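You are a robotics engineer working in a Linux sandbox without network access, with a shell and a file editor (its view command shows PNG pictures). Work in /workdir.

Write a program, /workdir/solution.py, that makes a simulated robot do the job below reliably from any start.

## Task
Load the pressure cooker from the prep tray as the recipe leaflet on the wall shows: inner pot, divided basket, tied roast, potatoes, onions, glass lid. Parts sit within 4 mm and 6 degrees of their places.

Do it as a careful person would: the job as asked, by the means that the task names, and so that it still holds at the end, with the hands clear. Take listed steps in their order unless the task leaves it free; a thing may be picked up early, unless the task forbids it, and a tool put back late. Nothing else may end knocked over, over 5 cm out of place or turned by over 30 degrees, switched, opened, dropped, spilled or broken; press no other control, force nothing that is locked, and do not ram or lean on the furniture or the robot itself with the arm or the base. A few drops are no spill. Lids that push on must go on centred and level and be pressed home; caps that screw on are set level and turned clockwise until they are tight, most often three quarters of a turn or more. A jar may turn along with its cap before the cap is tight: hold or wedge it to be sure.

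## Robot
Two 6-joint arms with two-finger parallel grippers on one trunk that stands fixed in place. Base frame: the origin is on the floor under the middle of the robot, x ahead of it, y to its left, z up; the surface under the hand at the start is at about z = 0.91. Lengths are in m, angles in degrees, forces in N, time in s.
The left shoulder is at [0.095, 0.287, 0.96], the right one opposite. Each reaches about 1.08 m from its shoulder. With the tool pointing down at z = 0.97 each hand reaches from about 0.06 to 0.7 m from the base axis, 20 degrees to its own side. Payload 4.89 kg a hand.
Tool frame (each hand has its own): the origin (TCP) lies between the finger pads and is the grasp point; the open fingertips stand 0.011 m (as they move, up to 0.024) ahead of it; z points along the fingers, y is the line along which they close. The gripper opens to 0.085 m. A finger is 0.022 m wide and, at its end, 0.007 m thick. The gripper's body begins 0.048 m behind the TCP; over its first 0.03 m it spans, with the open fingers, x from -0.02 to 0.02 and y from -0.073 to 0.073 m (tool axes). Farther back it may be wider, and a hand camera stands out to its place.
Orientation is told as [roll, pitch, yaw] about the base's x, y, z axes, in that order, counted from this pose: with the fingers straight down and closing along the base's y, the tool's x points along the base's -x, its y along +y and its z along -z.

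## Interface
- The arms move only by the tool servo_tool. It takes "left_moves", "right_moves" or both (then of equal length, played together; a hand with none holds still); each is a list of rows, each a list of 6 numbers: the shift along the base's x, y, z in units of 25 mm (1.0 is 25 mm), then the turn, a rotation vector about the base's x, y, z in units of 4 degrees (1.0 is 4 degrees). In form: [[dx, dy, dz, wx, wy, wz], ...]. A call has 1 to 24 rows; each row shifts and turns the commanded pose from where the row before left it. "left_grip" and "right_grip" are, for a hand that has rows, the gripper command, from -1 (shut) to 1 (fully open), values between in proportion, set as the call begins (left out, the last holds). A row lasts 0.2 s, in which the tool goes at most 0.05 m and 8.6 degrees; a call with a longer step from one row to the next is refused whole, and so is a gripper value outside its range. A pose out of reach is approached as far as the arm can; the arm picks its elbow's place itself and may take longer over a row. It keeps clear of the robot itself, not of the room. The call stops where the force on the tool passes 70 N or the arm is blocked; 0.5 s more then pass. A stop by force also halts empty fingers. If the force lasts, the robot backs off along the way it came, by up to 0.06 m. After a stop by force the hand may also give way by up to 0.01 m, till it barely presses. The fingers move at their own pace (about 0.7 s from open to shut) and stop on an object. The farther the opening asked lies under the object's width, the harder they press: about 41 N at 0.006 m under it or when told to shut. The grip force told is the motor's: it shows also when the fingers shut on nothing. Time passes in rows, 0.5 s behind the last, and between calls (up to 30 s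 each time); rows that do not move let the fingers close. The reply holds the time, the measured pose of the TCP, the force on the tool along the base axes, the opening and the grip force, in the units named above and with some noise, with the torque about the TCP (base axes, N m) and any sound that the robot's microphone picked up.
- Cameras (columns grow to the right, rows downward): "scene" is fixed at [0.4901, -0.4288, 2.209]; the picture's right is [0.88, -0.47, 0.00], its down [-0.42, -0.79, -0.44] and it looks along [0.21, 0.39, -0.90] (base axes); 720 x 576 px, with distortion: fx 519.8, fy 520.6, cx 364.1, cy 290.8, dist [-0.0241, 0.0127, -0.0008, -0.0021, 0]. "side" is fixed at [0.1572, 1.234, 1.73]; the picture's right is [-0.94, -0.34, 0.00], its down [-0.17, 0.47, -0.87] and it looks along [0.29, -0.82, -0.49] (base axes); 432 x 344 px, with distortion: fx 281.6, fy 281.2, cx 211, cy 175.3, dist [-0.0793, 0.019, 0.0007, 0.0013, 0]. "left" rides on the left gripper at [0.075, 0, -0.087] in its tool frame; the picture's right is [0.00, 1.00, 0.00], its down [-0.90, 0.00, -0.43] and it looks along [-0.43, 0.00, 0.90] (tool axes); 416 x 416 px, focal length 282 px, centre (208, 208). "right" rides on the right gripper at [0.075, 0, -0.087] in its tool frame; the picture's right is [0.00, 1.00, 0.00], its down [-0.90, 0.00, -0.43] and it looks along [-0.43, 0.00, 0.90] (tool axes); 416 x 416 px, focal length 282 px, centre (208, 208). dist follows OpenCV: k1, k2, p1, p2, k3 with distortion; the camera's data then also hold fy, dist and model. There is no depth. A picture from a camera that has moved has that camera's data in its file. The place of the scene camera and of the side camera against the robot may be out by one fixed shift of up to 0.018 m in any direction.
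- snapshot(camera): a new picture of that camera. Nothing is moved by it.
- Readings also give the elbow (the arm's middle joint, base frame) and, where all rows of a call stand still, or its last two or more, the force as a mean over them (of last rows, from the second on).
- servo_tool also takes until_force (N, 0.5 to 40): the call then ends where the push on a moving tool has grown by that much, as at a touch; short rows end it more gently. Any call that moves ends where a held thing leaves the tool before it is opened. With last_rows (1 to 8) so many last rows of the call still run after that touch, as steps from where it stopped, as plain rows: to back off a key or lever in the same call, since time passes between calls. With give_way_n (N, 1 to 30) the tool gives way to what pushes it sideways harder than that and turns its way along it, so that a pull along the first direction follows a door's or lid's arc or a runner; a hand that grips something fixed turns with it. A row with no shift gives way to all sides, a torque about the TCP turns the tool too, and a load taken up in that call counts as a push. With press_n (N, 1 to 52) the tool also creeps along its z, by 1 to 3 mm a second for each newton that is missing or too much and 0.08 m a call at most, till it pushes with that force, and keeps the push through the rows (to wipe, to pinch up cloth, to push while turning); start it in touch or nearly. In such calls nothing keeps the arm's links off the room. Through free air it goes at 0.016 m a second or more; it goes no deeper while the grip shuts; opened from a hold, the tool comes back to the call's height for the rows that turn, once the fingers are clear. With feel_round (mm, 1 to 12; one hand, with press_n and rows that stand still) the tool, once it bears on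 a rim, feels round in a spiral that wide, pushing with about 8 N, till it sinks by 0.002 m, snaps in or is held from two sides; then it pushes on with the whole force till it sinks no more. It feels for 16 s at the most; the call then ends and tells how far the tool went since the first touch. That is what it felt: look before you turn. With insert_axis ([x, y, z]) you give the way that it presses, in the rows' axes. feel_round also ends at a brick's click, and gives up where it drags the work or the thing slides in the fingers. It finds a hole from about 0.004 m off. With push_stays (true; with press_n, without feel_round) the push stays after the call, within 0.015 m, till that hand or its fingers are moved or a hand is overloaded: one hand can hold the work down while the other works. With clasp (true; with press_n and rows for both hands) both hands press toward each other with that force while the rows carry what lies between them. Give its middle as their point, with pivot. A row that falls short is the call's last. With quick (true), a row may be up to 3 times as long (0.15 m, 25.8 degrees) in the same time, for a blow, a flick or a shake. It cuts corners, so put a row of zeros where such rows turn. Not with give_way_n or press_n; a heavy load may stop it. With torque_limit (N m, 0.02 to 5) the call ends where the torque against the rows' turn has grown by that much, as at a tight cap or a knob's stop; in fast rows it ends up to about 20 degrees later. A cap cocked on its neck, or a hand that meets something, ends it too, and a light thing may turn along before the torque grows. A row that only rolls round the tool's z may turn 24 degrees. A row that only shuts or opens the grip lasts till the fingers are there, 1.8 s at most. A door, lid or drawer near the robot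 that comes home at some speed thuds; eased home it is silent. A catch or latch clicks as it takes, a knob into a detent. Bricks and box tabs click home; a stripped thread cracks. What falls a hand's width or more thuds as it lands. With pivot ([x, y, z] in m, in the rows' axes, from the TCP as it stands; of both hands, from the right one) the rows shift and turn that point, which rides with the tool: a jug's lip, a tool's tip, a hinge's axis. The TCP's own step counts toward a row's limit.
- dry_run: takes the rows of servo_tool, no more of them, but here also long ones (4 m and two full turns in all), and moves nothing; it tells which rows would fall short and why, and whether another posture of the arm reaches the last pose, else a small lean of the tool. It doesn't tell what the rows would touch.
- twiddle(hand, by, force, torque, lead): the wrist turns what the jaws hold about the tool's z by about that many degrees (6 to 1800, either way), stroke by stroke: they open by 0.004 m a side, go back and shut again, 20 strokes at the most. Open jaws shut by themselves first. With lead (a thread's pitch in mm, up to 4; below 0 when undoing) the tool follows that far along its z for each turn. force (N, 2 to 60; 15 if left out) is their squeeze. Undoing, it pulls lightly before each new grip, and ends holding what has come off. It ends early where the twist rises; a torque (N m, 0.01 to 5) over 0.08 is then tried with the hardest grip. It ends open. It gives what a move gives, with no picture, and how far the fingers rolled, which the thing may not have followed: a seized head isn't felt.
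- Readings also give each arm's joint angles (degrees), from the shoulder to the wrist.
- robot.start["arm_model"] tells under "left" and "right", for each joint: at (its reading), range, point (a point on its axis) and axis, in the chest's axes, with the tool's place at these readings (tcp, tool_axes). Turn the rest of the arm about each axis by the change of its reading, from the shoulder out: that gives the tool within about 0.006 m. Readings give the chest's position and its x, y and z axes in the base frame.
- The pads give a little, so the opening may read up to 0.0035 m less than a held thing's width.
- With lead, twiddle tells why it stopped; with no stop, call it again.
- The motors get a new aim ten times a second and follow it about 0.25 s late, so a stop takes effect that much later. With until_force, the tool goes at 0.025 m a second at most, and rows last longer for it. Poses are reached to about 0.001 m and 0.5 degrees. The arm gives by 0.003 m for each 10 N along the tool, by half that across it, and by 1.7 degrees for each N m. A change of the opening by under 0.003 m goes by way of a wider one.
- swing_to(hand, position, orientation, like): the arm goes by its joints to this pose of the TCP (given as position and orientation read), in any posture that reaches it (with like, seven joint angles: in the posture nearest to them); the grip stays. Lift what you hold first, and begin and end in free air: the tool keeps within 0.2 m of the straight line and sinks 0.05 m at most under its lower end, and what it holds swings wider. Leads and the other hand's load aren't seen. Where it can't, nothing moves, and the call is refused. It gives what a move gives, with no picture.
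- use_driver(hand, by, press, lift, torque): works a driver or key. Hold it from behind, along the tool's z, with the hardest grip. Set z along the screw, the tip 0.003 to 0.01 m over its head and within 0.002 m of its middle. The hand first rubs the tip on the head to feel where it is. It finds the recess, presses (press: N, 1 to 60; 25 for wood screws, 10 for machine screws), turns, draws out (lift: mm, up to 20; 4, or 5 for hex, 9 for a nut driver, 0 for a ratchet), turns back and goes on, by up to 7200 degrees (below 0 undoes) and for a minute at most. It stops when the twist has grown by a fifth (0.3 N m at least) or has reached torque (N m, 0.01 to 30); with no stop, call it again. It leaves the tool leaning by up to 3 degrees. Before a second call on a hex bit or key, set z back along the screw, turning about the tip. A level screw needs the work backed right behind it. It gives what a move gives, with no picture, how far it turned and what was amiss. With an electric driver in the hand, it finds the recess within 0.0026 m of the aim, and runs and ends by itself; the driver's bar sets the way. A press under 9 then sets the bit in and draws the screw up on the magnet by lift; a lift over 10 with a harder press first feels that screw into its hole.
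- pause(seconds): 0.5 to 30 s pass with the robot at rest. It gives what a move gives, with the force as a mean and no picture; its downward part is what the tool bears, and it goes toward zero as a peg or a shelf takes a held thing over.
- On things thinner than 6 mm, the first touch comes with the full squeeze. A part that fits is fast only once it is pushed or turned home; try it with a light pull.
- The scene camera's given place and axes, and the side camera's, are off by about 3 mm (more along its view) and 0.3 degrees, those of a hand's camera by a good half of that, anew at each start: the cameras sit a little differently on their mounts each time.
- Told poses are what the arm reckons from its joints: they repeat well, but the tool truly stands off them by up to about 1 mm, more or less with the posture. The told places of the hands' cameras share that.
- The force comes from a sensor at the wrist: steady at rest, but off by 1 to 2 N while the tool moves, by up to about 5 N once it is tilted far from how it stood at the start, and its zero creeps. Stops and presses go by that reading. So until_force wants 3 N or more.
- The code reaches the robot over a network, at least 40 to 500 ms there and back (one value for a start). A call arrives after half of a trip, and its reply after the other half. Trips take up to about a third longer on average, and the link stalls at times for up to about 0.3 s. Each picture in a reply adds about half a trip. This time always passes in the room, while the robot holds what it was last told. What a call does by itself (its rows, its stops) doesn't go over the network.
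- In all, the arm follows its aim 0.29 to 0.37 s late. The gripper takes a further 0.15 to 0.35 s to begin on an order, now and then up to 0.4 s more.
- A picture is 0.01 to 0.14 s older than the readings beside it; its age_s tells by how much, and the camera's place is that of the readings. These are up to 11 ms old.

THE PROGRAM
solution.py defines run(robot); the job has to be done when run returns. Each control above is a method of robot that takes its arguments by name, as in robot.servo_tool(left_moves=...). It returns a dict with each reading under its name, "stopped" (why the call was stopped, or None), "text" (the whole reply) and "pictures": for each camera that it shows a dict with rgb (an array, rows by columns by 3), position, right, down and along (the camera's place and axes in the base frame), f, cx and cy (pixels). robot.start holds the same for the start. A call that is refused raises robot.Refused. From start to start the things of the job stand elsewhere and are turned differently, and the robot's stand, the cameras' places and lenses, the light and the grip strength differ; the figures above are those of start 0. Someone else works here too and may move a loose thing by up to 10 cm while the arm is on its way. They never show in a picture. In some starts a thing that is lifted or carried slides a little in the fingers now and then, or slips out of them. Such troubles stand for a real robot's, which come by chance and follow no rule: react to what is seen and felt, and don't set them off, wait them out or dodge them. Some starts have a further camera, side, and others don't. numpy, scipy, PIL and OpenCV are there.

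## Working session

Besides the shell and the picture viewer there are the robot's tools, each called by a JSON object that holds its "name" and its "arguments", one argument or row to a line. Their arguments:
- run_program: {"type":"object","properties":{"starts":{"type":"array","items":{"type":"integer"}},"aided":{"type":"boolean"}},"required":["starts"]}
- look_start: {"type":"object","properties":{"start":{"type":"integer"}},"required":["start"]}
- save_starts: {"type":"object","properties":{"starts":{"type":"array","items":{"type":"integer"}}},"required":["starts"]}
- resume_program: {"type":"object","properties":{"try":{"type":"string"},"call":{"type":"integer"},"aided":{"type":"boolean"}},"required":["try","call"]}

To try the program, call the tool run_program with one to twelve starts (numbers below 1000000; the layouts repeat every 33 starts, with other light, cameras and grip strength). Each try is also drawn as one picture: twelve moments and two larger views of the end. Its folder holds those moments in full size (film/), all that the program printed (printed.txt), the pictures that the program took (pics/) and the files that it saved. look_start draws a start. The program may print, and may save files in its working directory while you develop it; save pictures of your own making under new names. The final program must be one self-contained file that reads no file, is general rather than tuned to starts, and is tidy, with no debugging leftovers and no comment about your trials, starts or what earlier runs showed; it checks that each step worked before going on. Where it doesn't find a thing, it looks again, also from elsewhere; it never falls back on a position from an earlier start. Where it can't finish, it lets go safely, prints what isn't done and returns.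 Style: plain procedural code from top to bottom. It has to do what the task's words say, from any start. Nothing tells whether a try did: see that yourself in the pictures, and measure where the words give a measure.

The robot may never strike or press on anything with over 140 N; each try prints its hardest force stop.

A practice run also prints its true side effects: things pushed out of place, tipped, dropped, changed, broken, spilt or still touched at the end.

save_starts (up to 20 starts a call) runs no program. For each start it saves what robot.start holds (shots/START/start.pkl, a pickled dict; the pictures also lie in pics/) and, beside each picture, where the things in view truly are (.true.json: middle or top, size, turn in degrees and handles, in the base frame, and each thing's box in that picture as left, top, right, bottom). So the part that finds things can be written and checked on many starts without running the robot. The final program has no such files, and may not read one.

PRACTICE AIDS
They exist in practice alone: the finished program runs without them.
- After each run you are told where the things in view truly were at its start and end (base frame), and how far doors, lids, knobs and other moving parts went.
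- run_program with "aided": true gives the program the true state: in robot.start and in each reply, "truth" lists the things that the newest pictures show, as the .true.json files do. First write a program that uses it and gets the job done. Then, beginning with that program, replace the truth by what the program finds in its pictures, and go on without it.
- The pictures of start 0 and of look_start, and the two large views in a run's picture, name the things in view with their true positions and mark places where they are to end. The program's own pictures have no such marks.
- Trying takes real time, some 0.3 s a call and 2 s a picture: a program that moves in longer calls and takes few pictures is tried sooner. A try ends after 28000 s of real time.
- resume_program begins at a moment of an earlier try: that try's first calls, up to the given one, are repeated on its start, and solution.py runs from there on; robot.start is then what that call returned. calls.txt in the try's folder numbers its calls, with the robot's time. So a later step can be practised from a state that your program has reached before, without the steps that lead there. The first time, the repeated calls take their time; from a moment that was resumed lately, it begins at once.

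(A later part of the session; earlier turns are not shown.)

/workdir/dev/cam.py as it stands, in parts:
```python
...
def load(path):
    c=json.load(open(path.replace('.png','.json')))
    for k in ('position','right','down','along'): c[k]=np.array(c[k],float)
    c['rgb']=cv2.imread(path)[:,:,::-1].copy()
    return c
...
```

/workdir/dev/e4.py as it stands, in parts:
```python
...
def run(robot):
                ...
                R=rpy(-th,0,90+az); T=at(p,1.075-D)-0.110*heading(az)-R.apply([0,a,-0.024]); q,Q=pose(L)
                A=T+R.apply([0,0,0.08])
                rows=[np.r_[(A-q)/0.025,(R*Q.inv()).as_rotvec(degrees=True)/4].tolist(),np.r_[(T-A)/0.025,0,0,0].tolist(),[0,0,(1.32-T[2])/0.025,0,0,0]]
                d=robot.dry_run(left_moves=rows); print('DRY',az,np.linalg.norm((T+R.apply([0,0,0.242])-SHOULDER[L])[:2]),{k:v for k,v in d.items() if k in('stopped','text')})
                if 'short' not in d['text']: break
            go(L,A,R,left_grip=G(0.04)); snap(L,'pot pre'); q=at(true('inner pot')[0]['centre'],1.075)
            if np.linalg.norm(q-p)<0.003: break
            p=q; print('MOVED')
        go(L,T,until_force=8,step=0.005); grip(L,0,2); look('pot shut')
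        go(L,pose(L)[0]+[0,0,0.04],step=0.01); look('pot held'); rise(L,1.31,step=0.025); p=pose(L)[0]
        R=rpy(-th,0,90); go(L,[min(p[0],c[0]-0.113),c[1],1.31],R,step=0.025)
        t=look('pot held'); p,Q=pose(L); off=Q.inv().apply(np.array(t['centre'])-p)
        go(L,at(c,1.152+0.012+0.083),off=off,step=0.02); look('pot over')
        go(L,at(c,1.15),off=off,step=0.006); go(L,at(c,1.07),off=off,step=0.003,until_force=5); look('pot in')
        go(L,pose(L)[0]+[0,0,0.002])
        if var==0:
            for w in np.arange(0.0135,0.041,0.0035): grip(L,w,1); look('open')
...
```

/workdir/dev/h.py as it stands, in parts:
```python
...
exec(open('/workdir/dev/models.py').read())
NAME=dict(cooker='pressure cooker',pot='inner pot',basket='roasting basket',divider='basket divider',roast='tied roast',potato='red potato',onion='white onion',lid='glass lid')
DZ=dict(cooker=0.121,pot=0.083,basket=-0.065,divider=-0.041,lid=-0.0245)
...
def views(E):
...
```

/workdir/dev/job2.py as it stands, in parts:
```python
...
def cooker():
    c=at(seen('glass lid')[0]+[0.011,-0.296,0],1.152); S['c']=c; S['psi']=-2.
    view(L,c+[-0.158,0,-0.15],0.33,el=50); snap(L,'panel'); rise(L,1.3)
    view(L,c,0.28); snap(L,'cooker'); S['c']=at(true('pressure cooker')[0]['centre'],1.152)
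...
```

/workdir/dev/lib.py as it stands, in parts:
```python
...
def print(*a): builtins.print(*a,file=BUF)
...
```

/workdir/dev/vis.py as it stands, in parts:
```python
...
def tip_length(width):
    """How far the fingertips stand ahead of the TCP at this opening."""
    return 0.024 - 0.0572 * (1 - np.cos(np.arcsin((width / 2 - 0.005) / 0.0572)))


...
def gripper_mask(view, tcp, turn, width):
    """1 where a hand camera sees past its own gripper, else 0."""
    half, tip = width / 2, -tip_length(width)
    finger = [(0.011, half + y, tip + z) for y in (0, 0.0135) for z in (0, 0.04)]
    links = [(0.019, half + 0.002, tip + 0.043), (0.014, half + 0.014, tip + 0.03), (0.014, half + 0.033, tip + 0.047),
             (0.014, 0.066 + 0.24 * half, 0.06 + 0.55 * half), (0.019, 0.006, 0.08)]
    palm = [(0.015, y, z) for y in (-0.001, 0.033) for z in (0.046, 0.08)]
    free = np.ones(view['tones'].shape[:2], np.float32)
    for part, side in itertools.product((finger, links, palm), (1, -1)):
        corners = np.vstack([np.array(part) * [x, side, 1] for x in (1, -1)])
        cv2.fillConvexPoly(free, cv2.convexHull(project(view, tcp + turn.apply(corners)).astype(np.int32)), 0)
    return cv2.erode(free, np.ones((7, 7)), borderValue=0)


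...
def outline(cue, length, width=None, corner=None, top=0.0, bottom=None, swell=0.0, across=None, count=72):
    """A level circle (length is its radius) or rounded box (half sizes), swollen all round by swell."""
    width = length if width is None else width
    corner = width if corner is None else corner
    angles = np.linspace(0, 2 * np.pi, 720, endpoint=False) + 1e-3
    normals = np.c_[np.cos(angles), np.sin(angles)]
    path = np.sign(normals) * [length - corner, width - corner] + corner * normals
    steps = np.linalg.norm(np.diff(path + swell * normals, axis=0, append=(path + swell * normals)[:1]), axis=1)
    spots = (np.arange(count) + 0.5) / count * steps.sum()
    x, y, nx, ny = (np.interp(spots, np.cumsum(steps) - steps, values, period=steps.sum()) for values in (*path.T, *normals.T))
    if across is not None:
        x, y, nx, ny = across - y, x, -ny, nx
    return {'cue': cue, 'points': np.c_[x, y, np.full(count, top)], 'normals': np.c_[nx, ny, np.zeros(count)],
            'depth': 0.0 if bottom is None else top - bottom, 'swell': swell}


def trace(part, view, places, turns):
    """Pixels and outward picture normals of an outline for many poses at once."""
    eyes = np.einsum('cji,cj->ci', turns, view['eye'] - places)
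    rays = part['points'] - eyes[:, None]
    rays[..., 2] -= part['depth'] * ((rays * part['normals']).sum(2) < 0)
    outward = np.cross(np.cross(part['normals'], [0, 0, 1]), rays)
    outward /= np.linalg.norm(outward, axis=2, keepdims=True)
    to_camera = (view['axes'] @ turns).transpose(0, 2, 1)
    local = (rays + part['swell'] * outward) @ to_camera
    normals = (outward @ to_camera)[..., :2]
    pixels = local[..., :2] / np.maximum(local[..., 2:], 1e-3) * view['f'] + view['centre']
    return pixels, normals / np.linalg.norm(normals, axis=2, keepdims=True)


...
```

View /workdir/view/a.png

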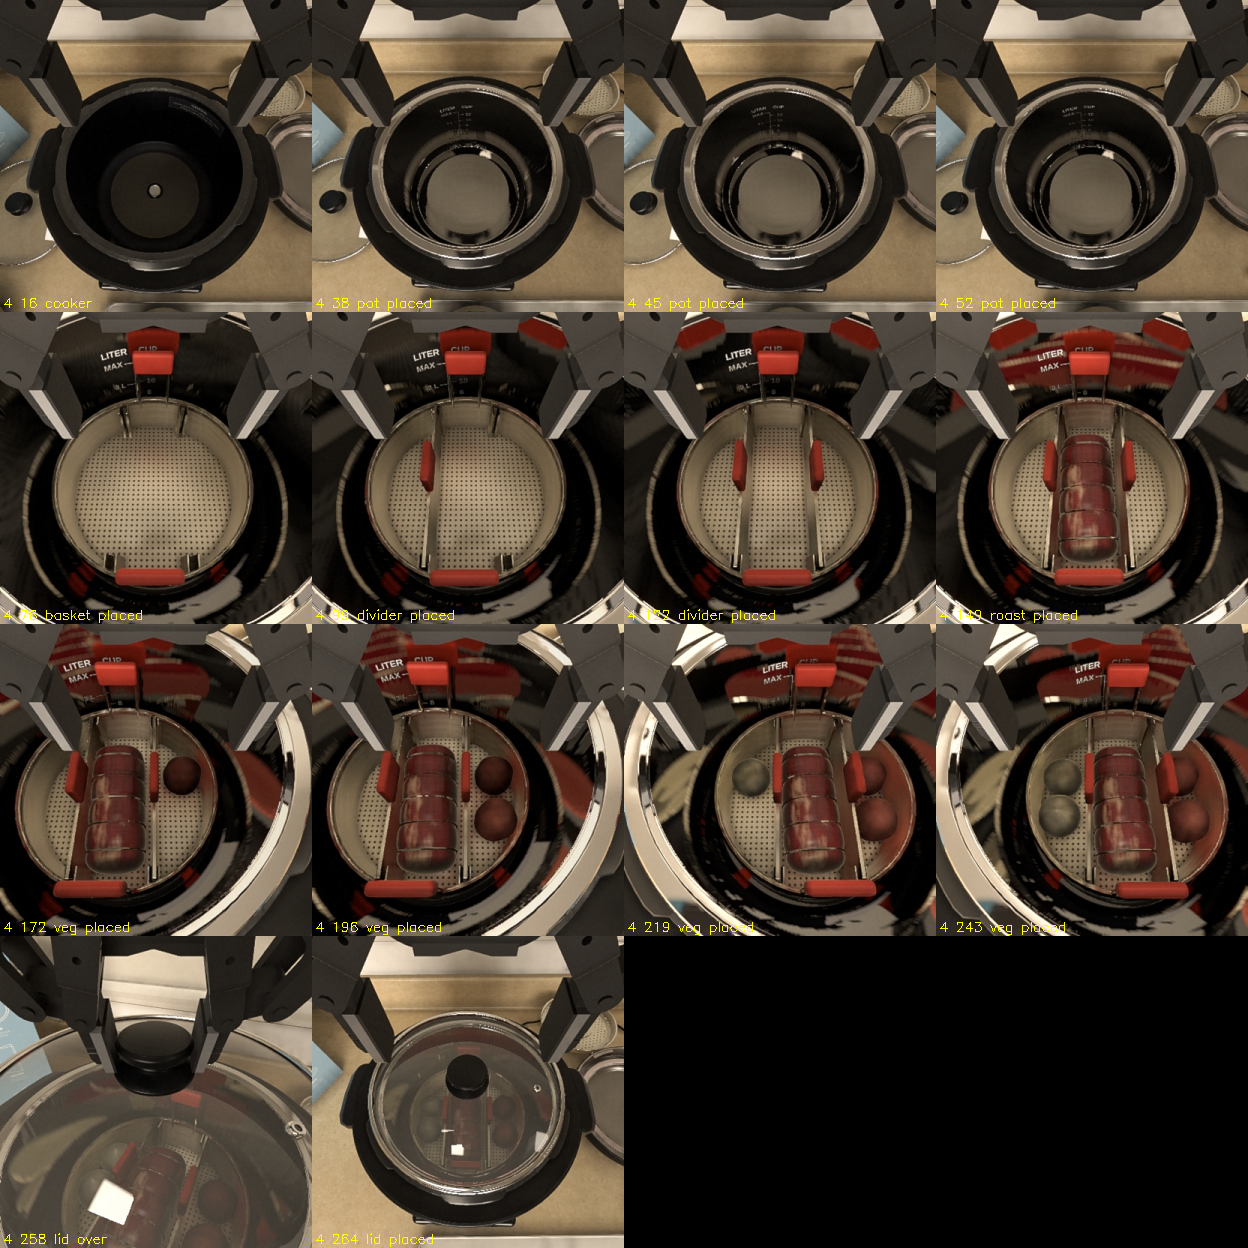

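```bash
cd /workdir; python3 - <<'E'
import pickle,numpy as np
np.set_printoptions(precision=3,suppress=True)
L=[pickle.load(open(f'shots/{n}/start.pkl','rb')) for n in range(33)]
for k in ('left_position','right_position','left_orientation','right_orientation','left_gripper_width'):
    a=np.array([s[k] for s in L]); print(k,a.min(0),a.max(0))
print([k for k in L[0]])
print(L[0]['arm_model']['left'])
for k in L[0]:
    if 'chest' in k: a=np.array([s[k] for s in L]); print(k,a.min(0),a.max(0))
E
cat dev/t12.py | head -30
```

```text
left_position [0.283 0.043 1.221] [0.535 0.512 1.346]
right_position [ 0.344 -0.315  1.22 ] [0.532 0.039 1.313]
left_orientation [-0.3 -0.1 -0.2] [0.1 0.2 0.1]
right_orientation [-0.1 -0.2 -0.1] [0.3 0.1 0.1]
left_gripper_width 0.085 0.0853
['stopped', 'text', 'time_s', 'left_position', 'left_orientation', 'left_force', 'left_torque', 'left_gripper_width', 'left_grip_force', 'left_joint angles', 'left_elbow', 'right_position', 'right_orientation', 'right_force', 'right_torque', 'right_gripper_width', 'right_grip_force', 'right_joint angles', 'right_elbow', 'chest position', 'chest axes', 'pictures', 'arm_model']
{'at': [-14.83, -16.7, 0.0, 81.53, 64.81, 89.97, -14.86], 'range': [[-170.0, 170.0], [-95.0, 112.0], [0.0, 0.0], [2.0, 164.0], [-66.0, 273.0], [-170.0, 170.0], [-175.0, 175.0]], 'point': [[0.06, 0.42, 0.0], [0.0953, 0.2866, 0.0], [0.0953, 0.2866, 0.0], [-0.0562, 0.382, 0.4071], [0.2867, 0.4728, 0.5738], [0.3192, 0.35, 0.5738], [0.4159, 0.3756, 0.4737]], 'axis': [[0.0, 0.0, -1.0], [-0.256, 0.9667, 0.0], [0.0, 0.0, 0.0], [-0.256, 0.9667, 0.0], [0.256, -0.9667, 0.0], [0.9667, 0.256, -0.0005], [0.0003, 0.0006, 1.0]], 'slides': [False, False, False, False, False, False, False], 'tcp': [0.4158, 0.3755, 0.3317], 'tool_axes': [[-1.0, 0.0005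, 0.0003], [0.0005, 1.0, -0.0006], [-0.0003, -0.0006, -1.0]]}
chest position [-0.   -0.    0.96] [0.   0.   0.96]
chest axes [[ 1. -0.  0.]
 [ 0.  1.  0.]
 [ 0.  0.  1.]] [[1. 0. 0.]
 [0. 1. 0.]
 [0. 0. 1.]]
from h import *
ims=[]
E=[e for e in logs('011') if e['tag']=='basket placed']
for e in (E[0],E[7]):
    v=V(e); p0=tpose('basket',T(e,'roasting basket')[0]); q,Q,s=refine(MODELS['basket'],[v],p0[:3],rpy(*p0[3:]),FLAT)
    for x in (0.085,-0.085):
        U,W=np.meshgrid(np.arange(0.055,-0.055,-1/5600),np.arange(0.02,-0.025,-1/5600))
        X=q+Q.apply(np.c_[x+W.ravel(),U.ravel(),np.full(U.size,0.063)]); im=cv2.remap(v['rgb'],project(v,X).reshape(*U.shape,2).astype(np.float32),None,cv2.INTER_CUBIC)
        im=(255*(im/255.)**0.7).astype(np.uint8)
        for y in (-0.04,-0.035,-0.03,0.03,0.035,0.04): im[:8,int((0.055-y)*5600)]=(0,255,0)
        for w in (-0.01,0,0.01): im[int((0.02-w)*5600),:8]=(0,255,0)
        ims.append(im)
mont([ims[i] for i in (0,2,1,3)],2,flip=False)
```

```bash
mkdir -p /workdir/dev && cd /workdir/dev && cat > sol.py <<'E'
"""Load the pressure cooker: inner pot, basket, two dividers, roast, potatoes, onions, glass lid.

Things are found by fitting outline models to the edges in the hand cameras' pictures. A hand's turn is the
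robot's roll, pitch and yaw: at zero the fingers point along -z, close along y and have the camera at -x.
"""
import itertools
from types import SimpleNamespace

import cv2
import numpy as np
from scipy.spatial.transform import Rotation

UP = np.array([0.0, 0.0, 1.0])
TCP = np.zeros(3)
CAMERA = np.array([-0.075, 0.0, 0.087])
SIGHT = np.array([0.4305, 0.0, -0.9026])
SHOULDERS = {'left': np.array([0.06, 0.42, 0.96]), 'right': np.array([0.06, -0.42, 0.96])}
PARKS = {'left': np.array([0.42, 0.5, 1.36]), 'right': np.array([0.3, -0.62, 1.3])}
REACH = 0.808
OPEN = 0.085
COUNTER = 0.91
CLEAR = 1.22  # at this height of the TCP an empty hand passes over the cooker


class Mishap(Exception):
    """A step went wrong; another try may mend it."""


# ---------------------------------------------------------------- geometry

def rpy(roll, pitch, yaw):
    return Rotation.from_euler('xyz', [roll, pitch, yaw], degrees=True)


def heading(yaw):
    return np.array([np.cos(np.radians(yaw)), np.sin(np.radians(yaw)), 0.0])


def at(place, height):
    return np.array([place[0], place[1], height])


def spot(place, yaw, along, across, height):
    return at(place + along * heading(yaw) + across * heading(yaw + 90), height)


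def unit(vector):
    return vector / np.linalg.norm(vector)


def gap(one, other):
    """The level distance between two places."""
    return np.hypot(one[0] - other[0], one[1] - other[1])


def axis_yaw(yaw):
    """The yaw, within -90 to 90, of something that looks the same from both ends."""
    return (yaw + 90) % 180 - 90


def tip_length(width):
    """How far the fingertips stand ahead of the TCP at this opening."""
    return 0.024 - 0.0572 * (1 - np.cos(np.arcsin((width / 2 - 0.005) / 0.0572)))


# ---------------------------------------------------------------- pictures

def project(view, points):
    local = (points - view.eye) @ view.axes.T
    return local[..., :2] / np.maximum(local[..., 2:], 1e-3) * view.f + view.centre


def sample(image, pixels):
    """Interpolated values of an image at an array of pixels; 0 outside of it."""
    flat = pixels.reshape(-1, 2).astype(np.float32)
    padded = np.resize(flat, (-(-len(flat) // 1024), 1024, 2))
    values = cv2.remap(image, padded, None, cv2.INTER_LINEAR).reshape(-1, *image.shape[2:])
    return values[:len(flat)].reshape(pixels.shape[:-1] + image.shape[2:])


def gripper_mask(view, width):
    """1 where a hand camera sees past its own gripper, else 0."""
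    half, tip = width / 2, -tip_length(width)
    finger = [(0.011, half + y, tip + z) for y in (0, 0.0135) for z in (0, 0.04)]
    links = [(0.019, half + 0.002, tip + 0.043), (0.014, half + 0.014, tip + 0.03), (0.014, half + 0.033, tip + 0.047),
             (0.014, 0.066 + 0.24 * half, 0.06 + 0.55 * half), (0.019, 0.006, 0.08)]
    palm = [(0.015, y, z) for y in (-0.001, 0.033) for z in (0.046, 0.08)]
    free = np.ones(view.tones.shape[:2], np.float32)
    for part, side in itertools.product((finger, links, palm), (1, -1)):
        corners = view.tcp + view.turn.apply(np.vstack([np.array(part) * [x, side, 1] for x in (1, -1)]))
        cv2.fillConvexPoly(free, cv2.convexHull(project(view, corners).astype(np.int32)), 0)
    return cv2.erode(free, np.ones((7, 7)), borderValue=0)


def make_view(picture, tcp, turn, width, mount, counter):
    """A picture, as log brightness, redness and yellowness, with its camera and the counter's tones in it."""
    red, green, blue = np.log(picture['rgb'].astype(np.float32) + 10).transpose(2, 0, 1)
    view = SimpleNamespace(tones=np.dstack([(red + green + blue) / 3, red - green, green - blue]), edges={},
                           eye=np.array(picture['position']) + turn.apply(mount), tcp=tcp, turn=turn,
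                           axes=np.array([picture['right'], picture['down'], picture['along']]),
                           f=picture['f'], centre=np.array([picture['cx'], picture['cy']]), counter=counter)
    view.free = gripper_mask(view, width)
    return view


SIDED_CUES = {'dark': [1, 0, 0], 'light': [-1, 0, 0], 'red': [0, -1, 0], 'pale': [0, 1, 0]}
PLAIN_CUES = {'any': [1, 1.5, 1.5], 'tint': [1, 6, 5]}


def edge_field(view, cue, blur):
    """Edges evened out for contrast: for a sided cue they point away from that side, else their angle is doubled."""
    if (cue, blur) not in view.edges:
        tones = cv2.GaussianBlur(view.tones * np.float32({**SIDED_CUES, **PLAIN_CUES}[cue]), (0, 0), blur)
        dv, du = np.gradient(tones, axis=(0, 1))
        power = (du ** 2 + dv ** 2).sum(2)
        if cue in PLAIN_CUES:
            field = np.dstack([(du ** 2 - dv ** 2).sum(2), 2 * (du * dv).sum(2)]) / np.sqrt(power + 1e-9)[..., None]
        else:
            field = np.dstack([du.sum(2), dv.sum(2)])
        level = np.sqrt(cv2.GaussianBlur(power, (0, 0), 2 + 2 * blur)) + 0.03 / blur
        view.edges[cue, blur] = field / level[..., None]
    return view.edges[cue, blur]


def mount_error(views):
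    """Where a camera sits against its told place, from the light strips on the sides of the open finger pads."""
    along, across = np.linspace(-0.004, 0.0235, 20), np.linspace(0.045, 0.0485, 12)
    strip = [(np.full(20, 0.044), along, (-1, 0)), (np.full(20, 0.0495), along, (1, 0)),
             (across, np.full(12, 0.0255), (0, 1))]
    best = np.zeros(3)
    for blur, step, span in ((2.0, 0.0008, 8), (0.8, 0.0002, 5)):
        shifts = best + step * np.array(list(itertools.product(range(-span, span + 1), repeat=3)))
        scores = np.zeros(len(shifts))
        for view, (y, z, (ny, nz)), side in itertools.product(views, strip, (1, -1)):
            points = np.c_[np.full(len(y), -0.011), side * y, z]
            beside = points[0] + 0.001 * np.array([0, side * ny, nz])
            first, last, outer = project(view, view.tcp + view.turn.apply([points[0], points[-1], beside]))
            normal = unit((last - first)[::-1] * [1, -1])
            normal *= np.sign(normal @ (outer - first))
            pixels = project(view, view.tcp + (points - shifts[:, None]) @ view.turn.as_matrix().T)
            scores += (sample(edge_field(view, 'light', blur), pixels) @ normal).sum(1)
        best = shifts[scores.argmax()]
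    return best


def counter_tones(views):
    """The usual tones of the front of the counter."""
    grid = np.array([[x, y, COUNTER] for x in np.arange(0.33, 0.62, 0.01) for y in np.arange(-0.6, 1.0, 0.01)])
    tones = [sample(view.tones, project(view, grid))[sample(view.free, project(view, grid)) > 0.99] for view in views]
    return np.median(np.vstack(tones), 0)


# ---------------------------------------------------------------- outline models

def outline(cue, length, width=None, corner=None, top=0.0, bottom=None, swell=0.0, across=None, count=72):
    """A level circle (length is its radius) or rounded box (half sizes), swollen all round by swell.

    With across, the box lies crosswise at that distance along the thing's own x.
    """
    width = length if width is None else width
    corner = width if corner is None else corner
    angles = np.linspace(0, 2 * np.pi, 720, endpoint=False) + 1e-3
    normals = np.c_[np.cos(angles), np.sin(angles)]
    path = np.sign(normals) * [length - corner, width - corner] + corner * normals
    swollen = path + swell * normals
    steps = np.linalg.norm(np.roll(swollen, -1, axis=0) - swollen, axis=1)
    marks = (np.arange(count) + 0.5) / count * steps.sum()
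    x, y, nx, ny = (np.interp(marks, np.cumsum(steps) - steps, values, period=steps.sum())
                    for values in (*path.T, *normals.T))
    if across is not None:
        x, y, nx, ny = across - y, x, -ny, nx
    return SimpleNamespace(cue=cue, points=np.c_[x, y, np.full(count, top)], normals=np.c_[nx, ny, np.zeros(count)],
                           depth=0.0 if bottom is None else top - bottom, swell=swell)


def trace(part, view, places, turns):
    """Pixels and outward picture normals of an outline for many poses at once."""
    eyes = np.einsum('cji,cj->ci', turns, view.eye - places)
    rays = part.points - eyes[:, None]
    rays[..., 2] -= part.depth * ((rays * part.normals).sum(2) < 0)
    outward = np.cross(np.cross(part.normals, UP), rays)
    outward /= np.linalg.norm(outward, axis=2, keepdims=True)
    to_camera = (view.axes @ turns).transpose(0, 2, 1)
    local = (rays + part.swell * outward) @ to_camera
    normals = (outward @ to_camera)[..., :2]
    pixels = local[..., :2] / np.maximum(local[..., 2:], 1e-3) * view.f + view.centre
    return pixels, normals / np.linalg.norm(normals, axis=2, keepdims=True)


def match(model, views, places, turns, blur=0.8):
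    """How well the model's outlines lie on edges, for many places and turns at once."""
    places = np.atleast_2d(places)
    turns = np.broadcast_to(turns.as_matrix(), (len(places), 3, 3))
    total, seen = np.zeros(len(places)), np.zeros(len(places))
    for view, part in itertools.product(views, model):
        near = (np.abs(project(view, places) - view.centre) < 2 * view.centre).all(1)
        if not near.any():
            continue
        pixels, normals = trace(part, view, places[near], turns[near])
        if part.cue in PLAIN_CUES:
            normals = np.dstack([normals[..., 0] ** 2 - normals[..., 1] ** 2, 2 * normals[..., 0] * normals[..., 1]])
        free = sample(view.free, pixels)
        total[near] += (free * (sample(edge_field(view, part.cue, blur), pixels) * normals).sum(2)).sum(1)
        seen[near] += free.sum(1)
    return total / np.maximum(seen, 0.6 * sum(len(part.points) for part in model))


def refine(model, views, place, turn, twists, pivot=None, span=1):
    """Climb to the best match nearby along twists (rows of a shift and a turn about the pivot), first span wide."""
    pivot = place if pivot is None else pivot
    for blur, scale in ((2.0, 1), (1.3, 0.5), (0.8, 0.2), (0.8, 0.07)):
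        for _ in range(8):
            counts = sorted(range(-span, span + 1), key=abs)
            moves = scale * np.array(list(itertools.product(counts, repeat=len(twists)))) @ twists
            swings = Rotation.from_rotvec(moves[:, 3:], degrees=True)
            places = pivot + swings.apply(place - pivot) + moves[:, :3]
            scores = match(model, views, places, swings * turn, blur)
            best, span = int(scores.argmax()), 1
            place, turn, pivot = places[best], swings[best] * turn, pivot + moves[best, :3]
            if best == 0:
                break
    return SimpleNamespace(place=place, turn=turn, yaw=turn.as_euler('xyz', degrees=True)[2], score=scores[best])


SHIFTS = np.array([[0.002, 0, 0, 0, 0, 0], [0, 0.002, 0, 0, 0, 0]])
SPIN = np.array([[0, 0, 0, 0, 0, 2.0]])
SHIFTS_AND_SPIN = np.vstack([SHIFTS, SPIN])

# model: outlines about the thing's origin; rest: the origin's height on the counter; good: the least score of a fit;
# twists: how a fit may vary; skin: a height over the origin and the range of tones there against the counter's;
# area: where it is sought, as a middle and half sizes from the cooker; look: the height over the origin, distance,
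# elevation and azimuth of a close look; opening: of the fingers as they come; widths: what they read as they hold it.
COOKER = SimpleNamespace(
    name='cooker', model=[outline('dark', 0.1151, top=-0.0013, count=120)],
    rest=1.152, good=0.9, twists=SHIFTS, blur=3.0, skin=None, area=((0.0, 0.0), (0.2, 0.4)), look=(0.0, 0.28, 70, 0))
HANDLES = [outline('dark', 0.0473, 0.015, top=-0.0127, across=x, count=48) for x in (0.15, -0.15)]
POT = SimpleNamespace(
    name='inner pot', model=[outline('any', 0.1205), outline('any', 0.1081, top=-0.004, count=96)],
    rest=1.075, good=0.55, twists=SHIFTS, blur=3.0, skin=None, area=((-0.28, 0.36), (0.18, 0.25)),
    look=(0.0, 0.3, 80, 0), opening=0.04, widths=(0.007, 0.016))
BASKET = SimpleNamespace(
    name='basket', model=[outline('any', 0.097, top=0.069, count=96)]
    + [outline('red', 0.0152, 0.0004, 0.0003, 0.127, 0.1115, 0.0037, across=x, count=36) for x in (0.09, -0.09)],
    rest=0.913, good=0.55, twists=SHIFTS_AND_SPIN, blur=3.0, skin=None, area=((-0.31, 0.05), (0.18, 0.25)),
    look=(0.066, 0.27, 80, 0), opening=0.035, widths=(0.005, 0.011))
DIVIDER = SimpleNamespace(
    name='divider', model=[outline('red', 0.0175, 0.0015, 0.0003, 0.079, 0.055, 0.0024, count=48)],
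    rest=0.914, good=0.8, twists=SHIFTS_AND_SPIN, blur=2.0, skin=(0.07, (-2.0, 0.4, -0.3), (0.6, 1.6, 0.16)),
    area=((-0.3, -0.18), (0.18, 0.2)), look=(0.066, 0.2, 75, 0), opening=0.03, widths=(0.005, 0.011))
ROAST = SimpleNamespace(
    name='roast', model=[outline(cue, 0.0505, 0.0115, 0.004, 0.0075, -0.0075, 0.0163) for cue in ('red', 'any')]
    + [outline('pale', 0.011, 0.0014, 0.0003, top=0.028, across=0.024 * k, count=16) for k in range(-2, 3)],
    rest=0.942, good=0.48, twists=SHIFTS_AND_SPIN, blur=3.0, skin=(0.0, (-2.0, 0.15, -0.35), (0.6, 1.2, 0.15)),
    area=((-0.31, -0.27), (0.18, 0.2)), look=(0.0, 0.22, 75, 0), opening=OPEN, widths=(0.048, 0.064))
POTATO = SimpleNamespace(
    name='potato', model=[outline('red', 0.0001, top=-0.001, swell=0.0226, count=48)],
    rest=0.934, good=0.7, twists=SHIFTS, blur=2.0, skin=(0.0, (-1.2, 0.26, -0.25), (0.6, 0.7, 0.13)),
    area=((-0.31, -0.42), (0.21, 0.32)), look=(0.0, 0.22, 70, 0), opening=0.062, widths=(0.038, 0.05))
ONION = SimpleNamespace(
    name='onion', model=[outline('tint', 0.0003, top=-0.0025, swell=0.0225, count=48)],
    rest=0.935, good=0.65, twists=SHIFTS, blur=2.0, skin=(0.0, (-0.6, -0.2, -0.13), (1.2, 0.08, 0.16)),
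    area=((-0.31, -0.42), (0.21, 0.32)), look=(0.0, 0.22, 70, 0), opening=0.062, widths=(0.038, 0.05))
LID = SimpleNamespace(
    name='lid', model=[outline('any', 0.1205, top=0.0104, count=96),
                       outline('dark', 0.0166, top=0.0426, bottom=0.024, swell=0.006, count=48)],
    rest=0.91, good=0.55, twists=SHIFTS, blur=3.0, skin=(0.045, (-4.0, -0.4, -0.6), (-0.6, 0.2, 0.2)),
    area=((-0.08, 0.3), (0.25, 0.18)), look=(0.02, 0.33, 55, 25), opening=0.065, widths=(0.035, 0.05))


def has_skin(thing, view, places):
    """Which of these places have the thing's colour."""
    height, low, high = thing.skin
    pixels = project(view, places + height * UP)
    tones = sample(cv2.blur(view.tones, (3, 3) if thing is DIVIDER else (9, 9)), pixels) - view.counter
    return (sample(view.free, pixels) > 0.5) & (tones > low).all(1) & (tones < high).all(1)


def search(thing, views, middle, half_sizes):
    """Fits, best first, of what looks like the thing in a level rectangle."""
    step = 0.003 * thing.blur * (views[0].eye[2] - middle[2]) + 0.0005
    xs, ys = (np.arange(-half, half, step) for half in half_sizes)
    grid = middle + [[x, y, 0] for x in xs for y in ys]
    if thing.skin:
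        grid = grid[np.any([has_skin(thing, view, grid) for view in views], 0)]
    if not len(grid):
        return []
    turned = len(thing.twists) > 2
    rough, yaws = thing.model[:1] if turned else thing.model, range(-90, 90, 15) if turned and thing.skin else [0]
    scores = np.max([match(rough, views, grid, rpy(0, 0, yaw), thing.blur) for yaw in yaws], 0)
    turns = Rotation.from_rotvec(np.outer(range(-90, 90, 3) if turned else [0], UP), degrees=True)
    fits = []
    while len(fits) < 8 and scores.max() > 0.1:
        place = grid[scores.argmax()]
        scores[np.linalg.norm(grid - place, axis=1) < 0.02] = 0
        best = match(thing.model, views, np.tile(place, (len(turns), 1)), turns, thing.blur).argmax()
        fits.append(refine(thing.model, views, place, turns[int(best)], thing.twists, span=2))
    fits.sort(key=lambda fit: -fit.score)
    return [fit for n, fit in enumerate(fits) if all(gap(fit.place, other.place) > 0.03 for other in fits[:n])]


# ---------------------------------------------------------------- moving

def pose(job, hand):
    return np.array(job.now[hand + '_position']), rpy(*job.now[hand + '_orientation'])


def stretch(hand, tcp, turn):
    """How far the upper arm and the forearm must span for this pose."""
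    fingers, side = turn.apply(-UP), np.sign(SHOULDERS[hand][1])
    wrist = tcp - 0.242 * fingers - SHOULDERS[hand]
    swing = np.arctan2(wrist[1], wrist[0]) + side * np.arcsin(min(1, 0.134 / np.hypot(wrist[0], wrist[1])))
    normal = heading(np.degrees(swing) + 90)
    return np.linalg.norm(wrist + side * 0.134 * normal - 0.1 * unit(np.cross(fingers, normal)))


def within_reach(hand, point, turn, offset):
    """The pose that brings the hand's offset to point, leaning outward no more than the arm needs."""
    axis = unit(np.cross(point - SHOULDERS[hand], UP))
    for lean in np.arange(0, 45, 0.25):
        leaned = Rotation.from_rotvec(lean * axis, degrees=True) * turn
        if stretch(hand, point - leaned.apply(offset), leaned) <= REACH:
            break
    return point - leaned.apply(offset), leaned


def servo(job, hand, rows, **options):
    """Play rows; tell whether the touch that was asked for ended them."""
    job.now = job.robot.servo_tool(**{hand + '_moves': np.array(rows, float).tolist()}, **options)
    stopped = job.now['stopped']
    if stopped and 'as much as was asked' not in stopped:
        raise Mishap(stopped)
    return bool(stopped)


def move(job, hand, point, turn=None, offset=TCP, step=0.04, guard=None):
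    """Bring a point of the hand straight to point, step a row; tell how far short a touch of guard N stopped it."""
    turn = job.turns[hand] = job.turns[hand] if turn is None else turn
    start = pose(job, hand)
    origin, angles = start[0] + start[1].apply(offset), start[1].as_euler('xyz', degrees=True)
    swing = turn.as_euler('xyz', degrees=True) - angles
    count, excess = 1, 1
    while True:
        count = int(np.ceil(count * excess))
        shares = np.arange(1, count + 1) / count
        if guard is None:
            shares -= 0.1 * np.sin(2 * np.pi * shares)
        poses = [start] + [within_reach(hand, origin + share * (point - origin), rpy(*angles + share * swing), offset)
                           for share in shares]
        rows = np.array([np.r_[(b[0] - a[0]) / 0.025, (b[1] * a[1].inv()).as_rotvec(degrees=True) / 4]
                         for a, b in zip(poses, poses[1:])] + [np.zeros(6)])
        shift, roll = np.linalg.norm(rows.reshape(-1, 2, 3), axis=2).max(0)
        excess = max(shift * 0.025 / step, roll / 2)
        if excess <= 1.02 or count > 150:
            break
    options = {} if guard is None else {'until_force': guard}
    touched = any(servo(job, hand, rows[first:first + 24], **options) for first in range(0, len(rows), 24))
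    short = np.linalg.norm(pose(job, hand)[0] - poses[-1][0])
    if short > 0.01 and not touched:
        raise Mishap('the arm does not reach there')
    return short if touched else 0.0


def shift(job, hand, by, step=0.015):
    move(job, hand, pose(job, hand)[0] + by, step=step)


def travel(job, hand, point, turn, offset=TCP, height=CLEAR, step=0.04):
    """Go to a pose; unless it is near, by way of a height at which the hand clears everything."""
    here, there = pose(job, hand)[0], point - turn.apply(offset)
    if gap(here, there) > 0.13:
        if here[2] < height - 0.005:
            move(job, hand, at(here, height), step=step)
        if there[2] < height - 0.005:
            move(job, hand, at(there, height), turn, step=step)
    move(job, hand, point, turn, offset, step)


def lower(job, hand, point, turn=None, offset=TCP, step=0.004, guard=6):
    """Feel the way to point, going on after a mere brush; tell how far short of it the hand stays."""
    short = move(job, hand, point, turn, offset, step, guard)
    while short > 0.002 and np.linalg.norm(job.now[hand + '_force'] - job.load) < guard / 2:
        short, before = move(job, hand, point, turn, offset, step, guard), short
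        if before - short < 0.001:
            break
    return short


def set_grip(job, hand, width):
    if abs(job.now[hand + '_gripper_width'] - width) > 0.001 or job.now[hand + '_grip_force'] > 5:
        servo(job, hand, [np.zeros(6)], **{hand + '_grip': min(1.0, width / 0.0425 - 1)})


def park(job, hand):
    travel(job, hand, PARKS[hand], rpy(0, 0, 0))


# ---------------------------------------------------------------- finding

def photo(job, hand):
    picture = job.robot.snapshot(camera=hand)['pictures'][hand]
    return make_view(picture, *pose(job, hand), job.now[hand + '_gripper_width'], job.mounts[hand], job.counter[hand])


def survey(job):
    """Look along the counter with both hands, each time from elsewhere, and calibrate their cameras."""
    ahead, aside = (0.43, 0.38, 0.48)[job.surveys % 3], (0.0, 0.08, -0.08)[job.surveys % 3]
    job.surveys += 1
    job.overview = []
    park(job, 'right')
    for hand, stops in (('left', (0.72, 0.44, 0.16)), ('right', (-0.15, -0.45))):
        views, job.mounts[hand] = [], np.zeros(3)
        for y in stops:
            travel(job, hand, np.array([ahead, y + aside, 1.4]), rpy(0, 0, 0))
            set_grip(job, hand, OPEN)
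            views.append(photo(job, hand))
        park(job, hand)
        job.mounts[hand], job.counter[hand] = mount_error(views), counter_tones(views)
        for view in views:
            view.eye, view.counter = view.eye + view.turn.apply(job.mounts[hand]), job.counter[hand]
        job.overview += views


def sightings(job, thing):
    """Where the last survey shows such things, less those that have since been found gone."""
    middle, half_sizes = thing.area
    fits = search(thing, job.overview, at(job.cooker[:2] + middle, thing.rest), half_sizes)
    gone = [place for number, name, place in job.gone if (number, name) == (job.surveys, thing.name)]
    fits = [fit for fit in fits if fit.score > 0.8 * thing.good and all(gap(fit.place, place) > 0.02 for place in gone)]
    return [fit.place for fit in fits]


def look_at(job, hand, point, distance, elevation, azimuth):
    travel(job, hand, point, rpy(0, elevation - 64.5, azimuth), CAMERA + distance * SIGHT)
    set_grip(job, hand, OPEN)
    return photo(job, hand)


def look_closely(job, hand, thing, guess):
    """The fit of the thing nearest to guess, from a picture centred on it; None if there is none."""
    height, *standpoint = thing.look
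    for _ in range(3):
        view = look_at(job, hand, at(guess, thing.rest + height), *standpoint)
        fits = [fit for fit in search(thing, [view], at(guess, thing.rest), (0.13, 0.13)) if fit.score > thing.good]
        if not fits:
            return None
        fit = min(fits, key=lambda fit: gap(fit.place, guess))
        fit.view = view
        if gap(fit.place, guess) < 0.03:
            return fit
        guess = fit.place
    return None


def hand_for(thing, place):
    """The left hand does the loading; the right one fetches the vegetables that are too far for it."""
    return 'right' if thing in (POTATO, ONION) and gap(place, SHOULDERS['left']) > 0.81 else 'left'


def find(job, thing):
    """A hand over such a thing and the thing's fit; where none is seen, the counter is surveyed again."""
    for again in range(3):
        if again:
            survey(job)
        for guess in job.leads.pop(thing.name, []) + sightings(job, thing):
            hand = hand_for(thing, guess)
            if hand != job.hand:
                park(job, job.hand)
                job.hand = hand
            fit = look_closely(job, hand, thing, guess)
            if fit is None or gap(fit.place, guess) > 0.02:
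                job.gone.append((job.surveys, thing.name, guess))
            if fit is not None:
                job.leads[thing.name] = [fit.place]
                return hand, fit
    raise Mishap(f'no {thing.name} is to be seen')
E
```

```text
(no output)
```

```bash
cd /workdir; for d in runs/013*; do echo == $d; grep -E "DRY|pot shut|pot held|pot over|pot in|placed|STOP" $d/notes.txt | cut -c1-200; done; grep -E "^open" runs/013_start0/notes.txt | cut -c1-150;  python3 dev/st.py 013 pot 'inner pot' shut held
```

```text
== runs/013_start0
DRY 0 0.3129936145099759 {'stopped': None, 'text': 'every row is in reach'}
pot shut pot [-290.  346. -159.] tilt 0 p [-398.7  343.6 -104.6] w 0.0101 38.5 F [1.6, 0.2, -0.4] T 0.44 o [-10.7, 0.2, 90.2] []
pot held pot [-289.  346. -116.] tilt 2 p [-399.2  343.9  -63. ] w 0.0105 37.8 F [0.3, 0.4, -8.3] T 0.82 o [-11.8, -0.1, 89.7] []
pot held pot [-289.    2.  105.] tilt 1 p [-399.5    0.   157.5] w 0.0105 38.0 F [0.2, 0.6, -8.3] T 0.85 o [-11.7, 0.0, 90.1] []
pot over pot [ 0.  1. 94.] tilt 1 p [-109.8   -1.6  147.1] w 0.0105 38.1 F [1.0, 1.3, -8.0] T 0.96 o [-11.3, 0.0, 90.1] []
   STOP stopped in row 12 (left hand): the force on the tool changed by as much as was asked; the 
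pot in pot [  1.   2. -29.] tilt 1 p [-109.2   -1.2   23.1] w 0.0105 38.4 F [3.9, 1.0, -6.9] T 0.92 o [-11.8, -0.2, 90.1] []
placed pot [  2.  -1. -74.] tilt 0 p [-114.1   -2.2   55.9] w 0.0451 0.0 F [0.6, -0.2, -0.4] T 0.07 o [-11.6, -0.3, 90.2] []
== runs/013_start13
DRY 0 0.4173723997158621 {'stopped': None, 'text': 'every row is in reach'}
pot shut pot [-286.  331. -159.] tilt 0 p [-394.7  335.  -103.9] w 0.0104 27.9 F [2.0, 0.2, 0.3] T 0.37 o [-10.9, 0.1, 90.1] []
pot held pot [-285.  331. -116.] tilt 2 p [-394.8  335.2  -64.2] w 0.0104 28.3 F [0.5, -0.5, -7.9] T 0.87 o [-12.0, 0.0, 90.0] []
pot held pot [-287.   -4.   95.] tilt 1 p [-395.1   -0.4  157.8] w 0.012 27.9 F [0.1, 0.4, -7.9] T 0.84 o [-11.4, 0.0, 89.9] []
pot over pot [ 0.  1. 95.] tilt 1 p [-108.4    3.7  157.9] w 0.012 27.3 F [0.1, 0.1, -7.8] T 0.81 o [-11.4, 0.1, 90.0] []
   STOP stopped in row 15 (left hand): the force on the tool changed by as much as was asked; the 
pot in pot [  1.   1. -40.] tilt 1 p [-107.3    4.3   22.8] w 0.012 27.5 F [2.3, -0.4, -4.9] T 0.9 o [-11.5, 0.0, 89.9] []
placed pot [  2.   0. -74.] tilt 0 p [-111.8    3.6   55.3] w 0.0448 0.2 F [0.1, 0.3, -0.1] T 0.02 o [-11.7, -0.1, 90.0] []
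== runs/013_start21
DRY 0 0.3150975965338206 {'stopped': None, 'text': 'every row is in reach'}
pot shut pot [-286.  356. -159.] tilt 0 p [-395.1  354.6 -104.8] w 0.0099 37.4 F [-0.2, -0.3, 0.2] T 0.59 o [-10.4, 0.1, 89.9] []
pot held pot [-284.  357. -116.] tilt 2 p [-395.1  354.9  -64.4] w 0.0104 36.9 F [0.1, -0.3, -8.4] T 0.85 o [-12.3, 0.0, 89.8] []
pot held pot [-286.    1.  105.] tilt 1 p [-394.8   -0.4  158.5] w 0.0104 37.2 F [0.1, 0.6, -7.8] T 0.86 o [-11.4, 0.3, 89.9] []
pot over pot [ 0.  0. 96.] tilt 1 p [-109.2   -2.6  148.5] w 0.0104 36.8 F [0.1, -0.2, -7.8] T 0.88 o [-11.6, -0.2, 90.3] []
   STOP stopped in row 13 (left hand): the force on the tool changed by as much as was asked; the 
pot in pot [  1.  -1. -31.] tilt 1 p [-107.8   -2.3   21.8] w 0.0104 36.9 F [2.2, -0.5, -6.5] T 0.75 o [-11.3, 0.2, 89.9] []
placed pot [ -5.   0. -74.] tilt 0 p [-108.7   -2.5   54.1] w 0.04 0.1 F [0.1, -0.2, -0.3] T 0.02 o [-11.5, 0.0, 89.9] []
== runs/013_start24
DRY 0 0.21346070770962022 {'stopped': None, 'text': 'every row is in reach'}
pot shut pot [-338.  406. -159.] tilt 0 p [-446.8  398.8 -103.6] w 0.0103 39.1 F [1.1, -0.2, 0.2] T 0.44 o [-10.9, 0.3, 90.0] []
pot held pot [-338.  406. -117.] tilt 1 p [-448.   398.8  -63.1] w 0.0108 39.5 F [0.4, -0.7, -7.5] T 0.9 o [-12.0, -0.1, 89.9] []
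pot held pot [-337.    7.  104.] tilt 1 p [-447.    -0.3  158.1] w 0.0108 39.5 F [0.1, -0.5, -7.0] T 0.89 o [-11.6, 0.0, 89.8] []
pot over pot [ 0.  1. 96.] tilt 1 p [-109.9   -7.6  149.7] w 0.0108 39.3 F [0.1, -0.5, -7.1] T 0.87 o [-11.7, -0.1, 90.3] []
   STOP stopped in row 12 (left hand): the force on the tool changed by as much as was asked; the 
pot in pot [  1.   0. -31.] tilt 1 p [-108.6   -7.4   23.6] w 0.0108 39.2 F [2.6, -0.3, -6.4] T 0.74 o [-11.4, 0.2, 89.9] []
placed pot [  4.  -1. -74.] tilt 0 p [-109.9   -7.5   54.6] w 0.0384 0.0 F [0.5, -0.1, 0.1] T 0.08 o [-11.5, 0.0, 90.0] []
== runs/013_start3
DRY 0 0.2619154826362454 {'stopped': None, 'text': 'every row is in reach'}
pot shut pot [-286.  357. -159.] tilt 0 p [-394.9  355.3 -103.8] w 0.01 27.2 F [-0.5, -1.1, 0.3] T 0.46 o [-10.7, 0.4, 90.2] []
pot held pot [-285.  357. -117.] tilt 1 p [-395.1  355.5  -63.7] w 0.0104 26.7 F [1.3, -0.3, -7.7] T 1.02 o [-11.7, -0.4, 89.7] []
pot held pot [-286.    1.  104.] tilt 1 p [-395.1   -0.9  158.1] w 0.0104 25.9 F [0.3, -0.4, -7.1] T 0.88 o [-11.4, 0.1, 90.1] []
pot over pot [ 0.  1. 94.] tilt 1 p [-109.    -1.2  148.9] w 0.0104 26.3 F [0.2, -0.7, -7.2] T 0.88 o [-11.3, 0.0, 90.1] []
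   STOP stopped in row 13 (left hand): the force on the tool changed by as much as was asked; the 
pot in pot [  1.   0. -31.] tilt 1 p [-108.1   -1.5   22.5] w 0.0104 25.9 F [1.3, -0.2, -7.2] T 0.88 o [-11.5, 0.1, 90.1] []
placed pot [  3.  -2. -74.] tilt 0 p [-108.4   -1.3   53.6] w 0.04 0.0 F [0.6, -0.7, 0.0] T 0.08 o [-11.3, 0.2, 89.6] []
== runs/013_start8
DRY 0 0.3114145538177653 {'stopped': None, 'text': 'every row is in reach'}
pot shut pot [-288.  345. -159.] tilt 0 p [-396.5  341.5 -104. ] w 0.0101 20.8 F [1.7, -0.6, 1.0] T 0.49 o [-10.8, -0.2, 90.0] []
pot held pot [-288.  345. -117.] tilt 1 p [-396.9  341.   -63.1] w 0.0101 21.5 F [0.1, -0.3, -6.9] T 0.88 o [-11.7, -0.2, 89.9] []
pot held pot [-288.    4.  103.] tilt 1 p [-397.     0.5  157.7] w 0.0101 21.4 F [0.4, 0.6, -7.6] T 0.94 o [-11.4, -0.3, 89.7] []
pot over pot [ 0. -1. 91.] tilt 0 p [-108.5   -4.6  149.4] w 0.0109 21.2 F [0.1, 0.2, -7.1] T 0.88 o [-11.6, 0.1, 90.1] []
   STOP stopped in row 13 (left hand): the force on the tool changed by as much as was asked; the 
pot in pot [  1.   0. -35.] tilt 0 p [-107.8   -3.8   22.7] w 0.0109 21.0 F [2.5, 1.0, -6.3] T 0.91 o [-11.7, 0.1, 90.1] []
placed pot [  6.  -1. -74.] tilt 0 p [-108.4   -4.2   53.6] w 0.0382 0.1 F [0.8, -0.4, 0.0] T 0.13 o [-11.5, 0.2, 89.7] []
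open pot [  3.  -1. -71.] tilt 1 p [-110.2   -1.7   26.9] w 0.0143 0.7 F [-2.1, 0.7, 1.8] T 0.04 o [-11.5, -0.1, 90.1] []
open pot [  3.  -1. -72.] tilt 1 p [-110.1   -1.7   27.1] w 0.0171 0.0 F [0.9, 0.0, 3.0] T 0.04 o [-11.6, -0.1, 90.1] []
open pot [  2.  -1. -73.] tilt 1 p [-111.2   -1.5   27.2] w 0.0199 0.0 F [1.0, -0.8, 2.6] T 0.03 o [-11.6, -0.1, 90.1] []
open pot [  2.  -1. -73.] tilt 0 p [-111.7   -1.2   26.9] w 0.0241 0.0 F [1.6, -0.1, 2.2] T 0.14 o [-11.7, -0.1, 90.1] []
open pot [  2.  -1. -74.] tilt 0 p [-111.6   -1.1   26.8] w 0.0273 0.1 F [1.4, 0.7, 2.6] T 0.09 o [-11.4, 0.3, 90.0] []
open pot [  2.  -1. -74.] tilt 0 p [-112.8   -1.7   26.5] w 0.0315 0.0 F [0.8, 0.4, 2.6] T 0.05 o [-11.4, 0.2, 89.7] []
open pot [  2.  -1. -74.] tilt 0 p [-112.8   -1.8   26.5] w 0.0347 0.0 F [0.7, 0.1, 2.3] T 0.02 o [-11.6, -0.2, 90.2] []
open pot [  2.  -1. -74.] tilt 0 p [-114.3   -1.9   26.1] w 0.0385 0.0 F [0.7, 0.4, 1.6] T 0.01 o [-11.4, 0.1, 89.7] []
open pot [  2.  -1. -74.] tilt 0 p [-114.3   -2.    25.1] w 0.0451 0.1 F [1.0, 0.7, -0.6] T 0.11 o [-11.4, 0.2, 89.7] []

 0 | shut [3,-96,-75] t0 p0  | held [3,-96,-75] t2 p0  | held [3,-97,-75] t1 p0  
 13 | shut [-4,-97,-76] t0 p0  | held [-5,-97,-76] t2 p0  | held [-3,-94,-84] t1 p0  
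 21 | shut [2,-97,-74] t0 p0  | held [3,-98,-75] t2 p0  | held [3,-96,-75] t1 p0  
 24 | shut [7,-97,-76] t0 p0  | held [7,-97,-76] t1 p0  | held [7,-97,-76] t1 p0  
 3 | shut [1,-97,-76] t0 p0  | held [1,-97,-76] t1 p0  | held [1,-97,-76] t1 p0  
 8 | shut [4,-97,-76] t0 p0  | held [4,-96,-76] t1 p0  | held [4,-96,-77] t1 p0  
```

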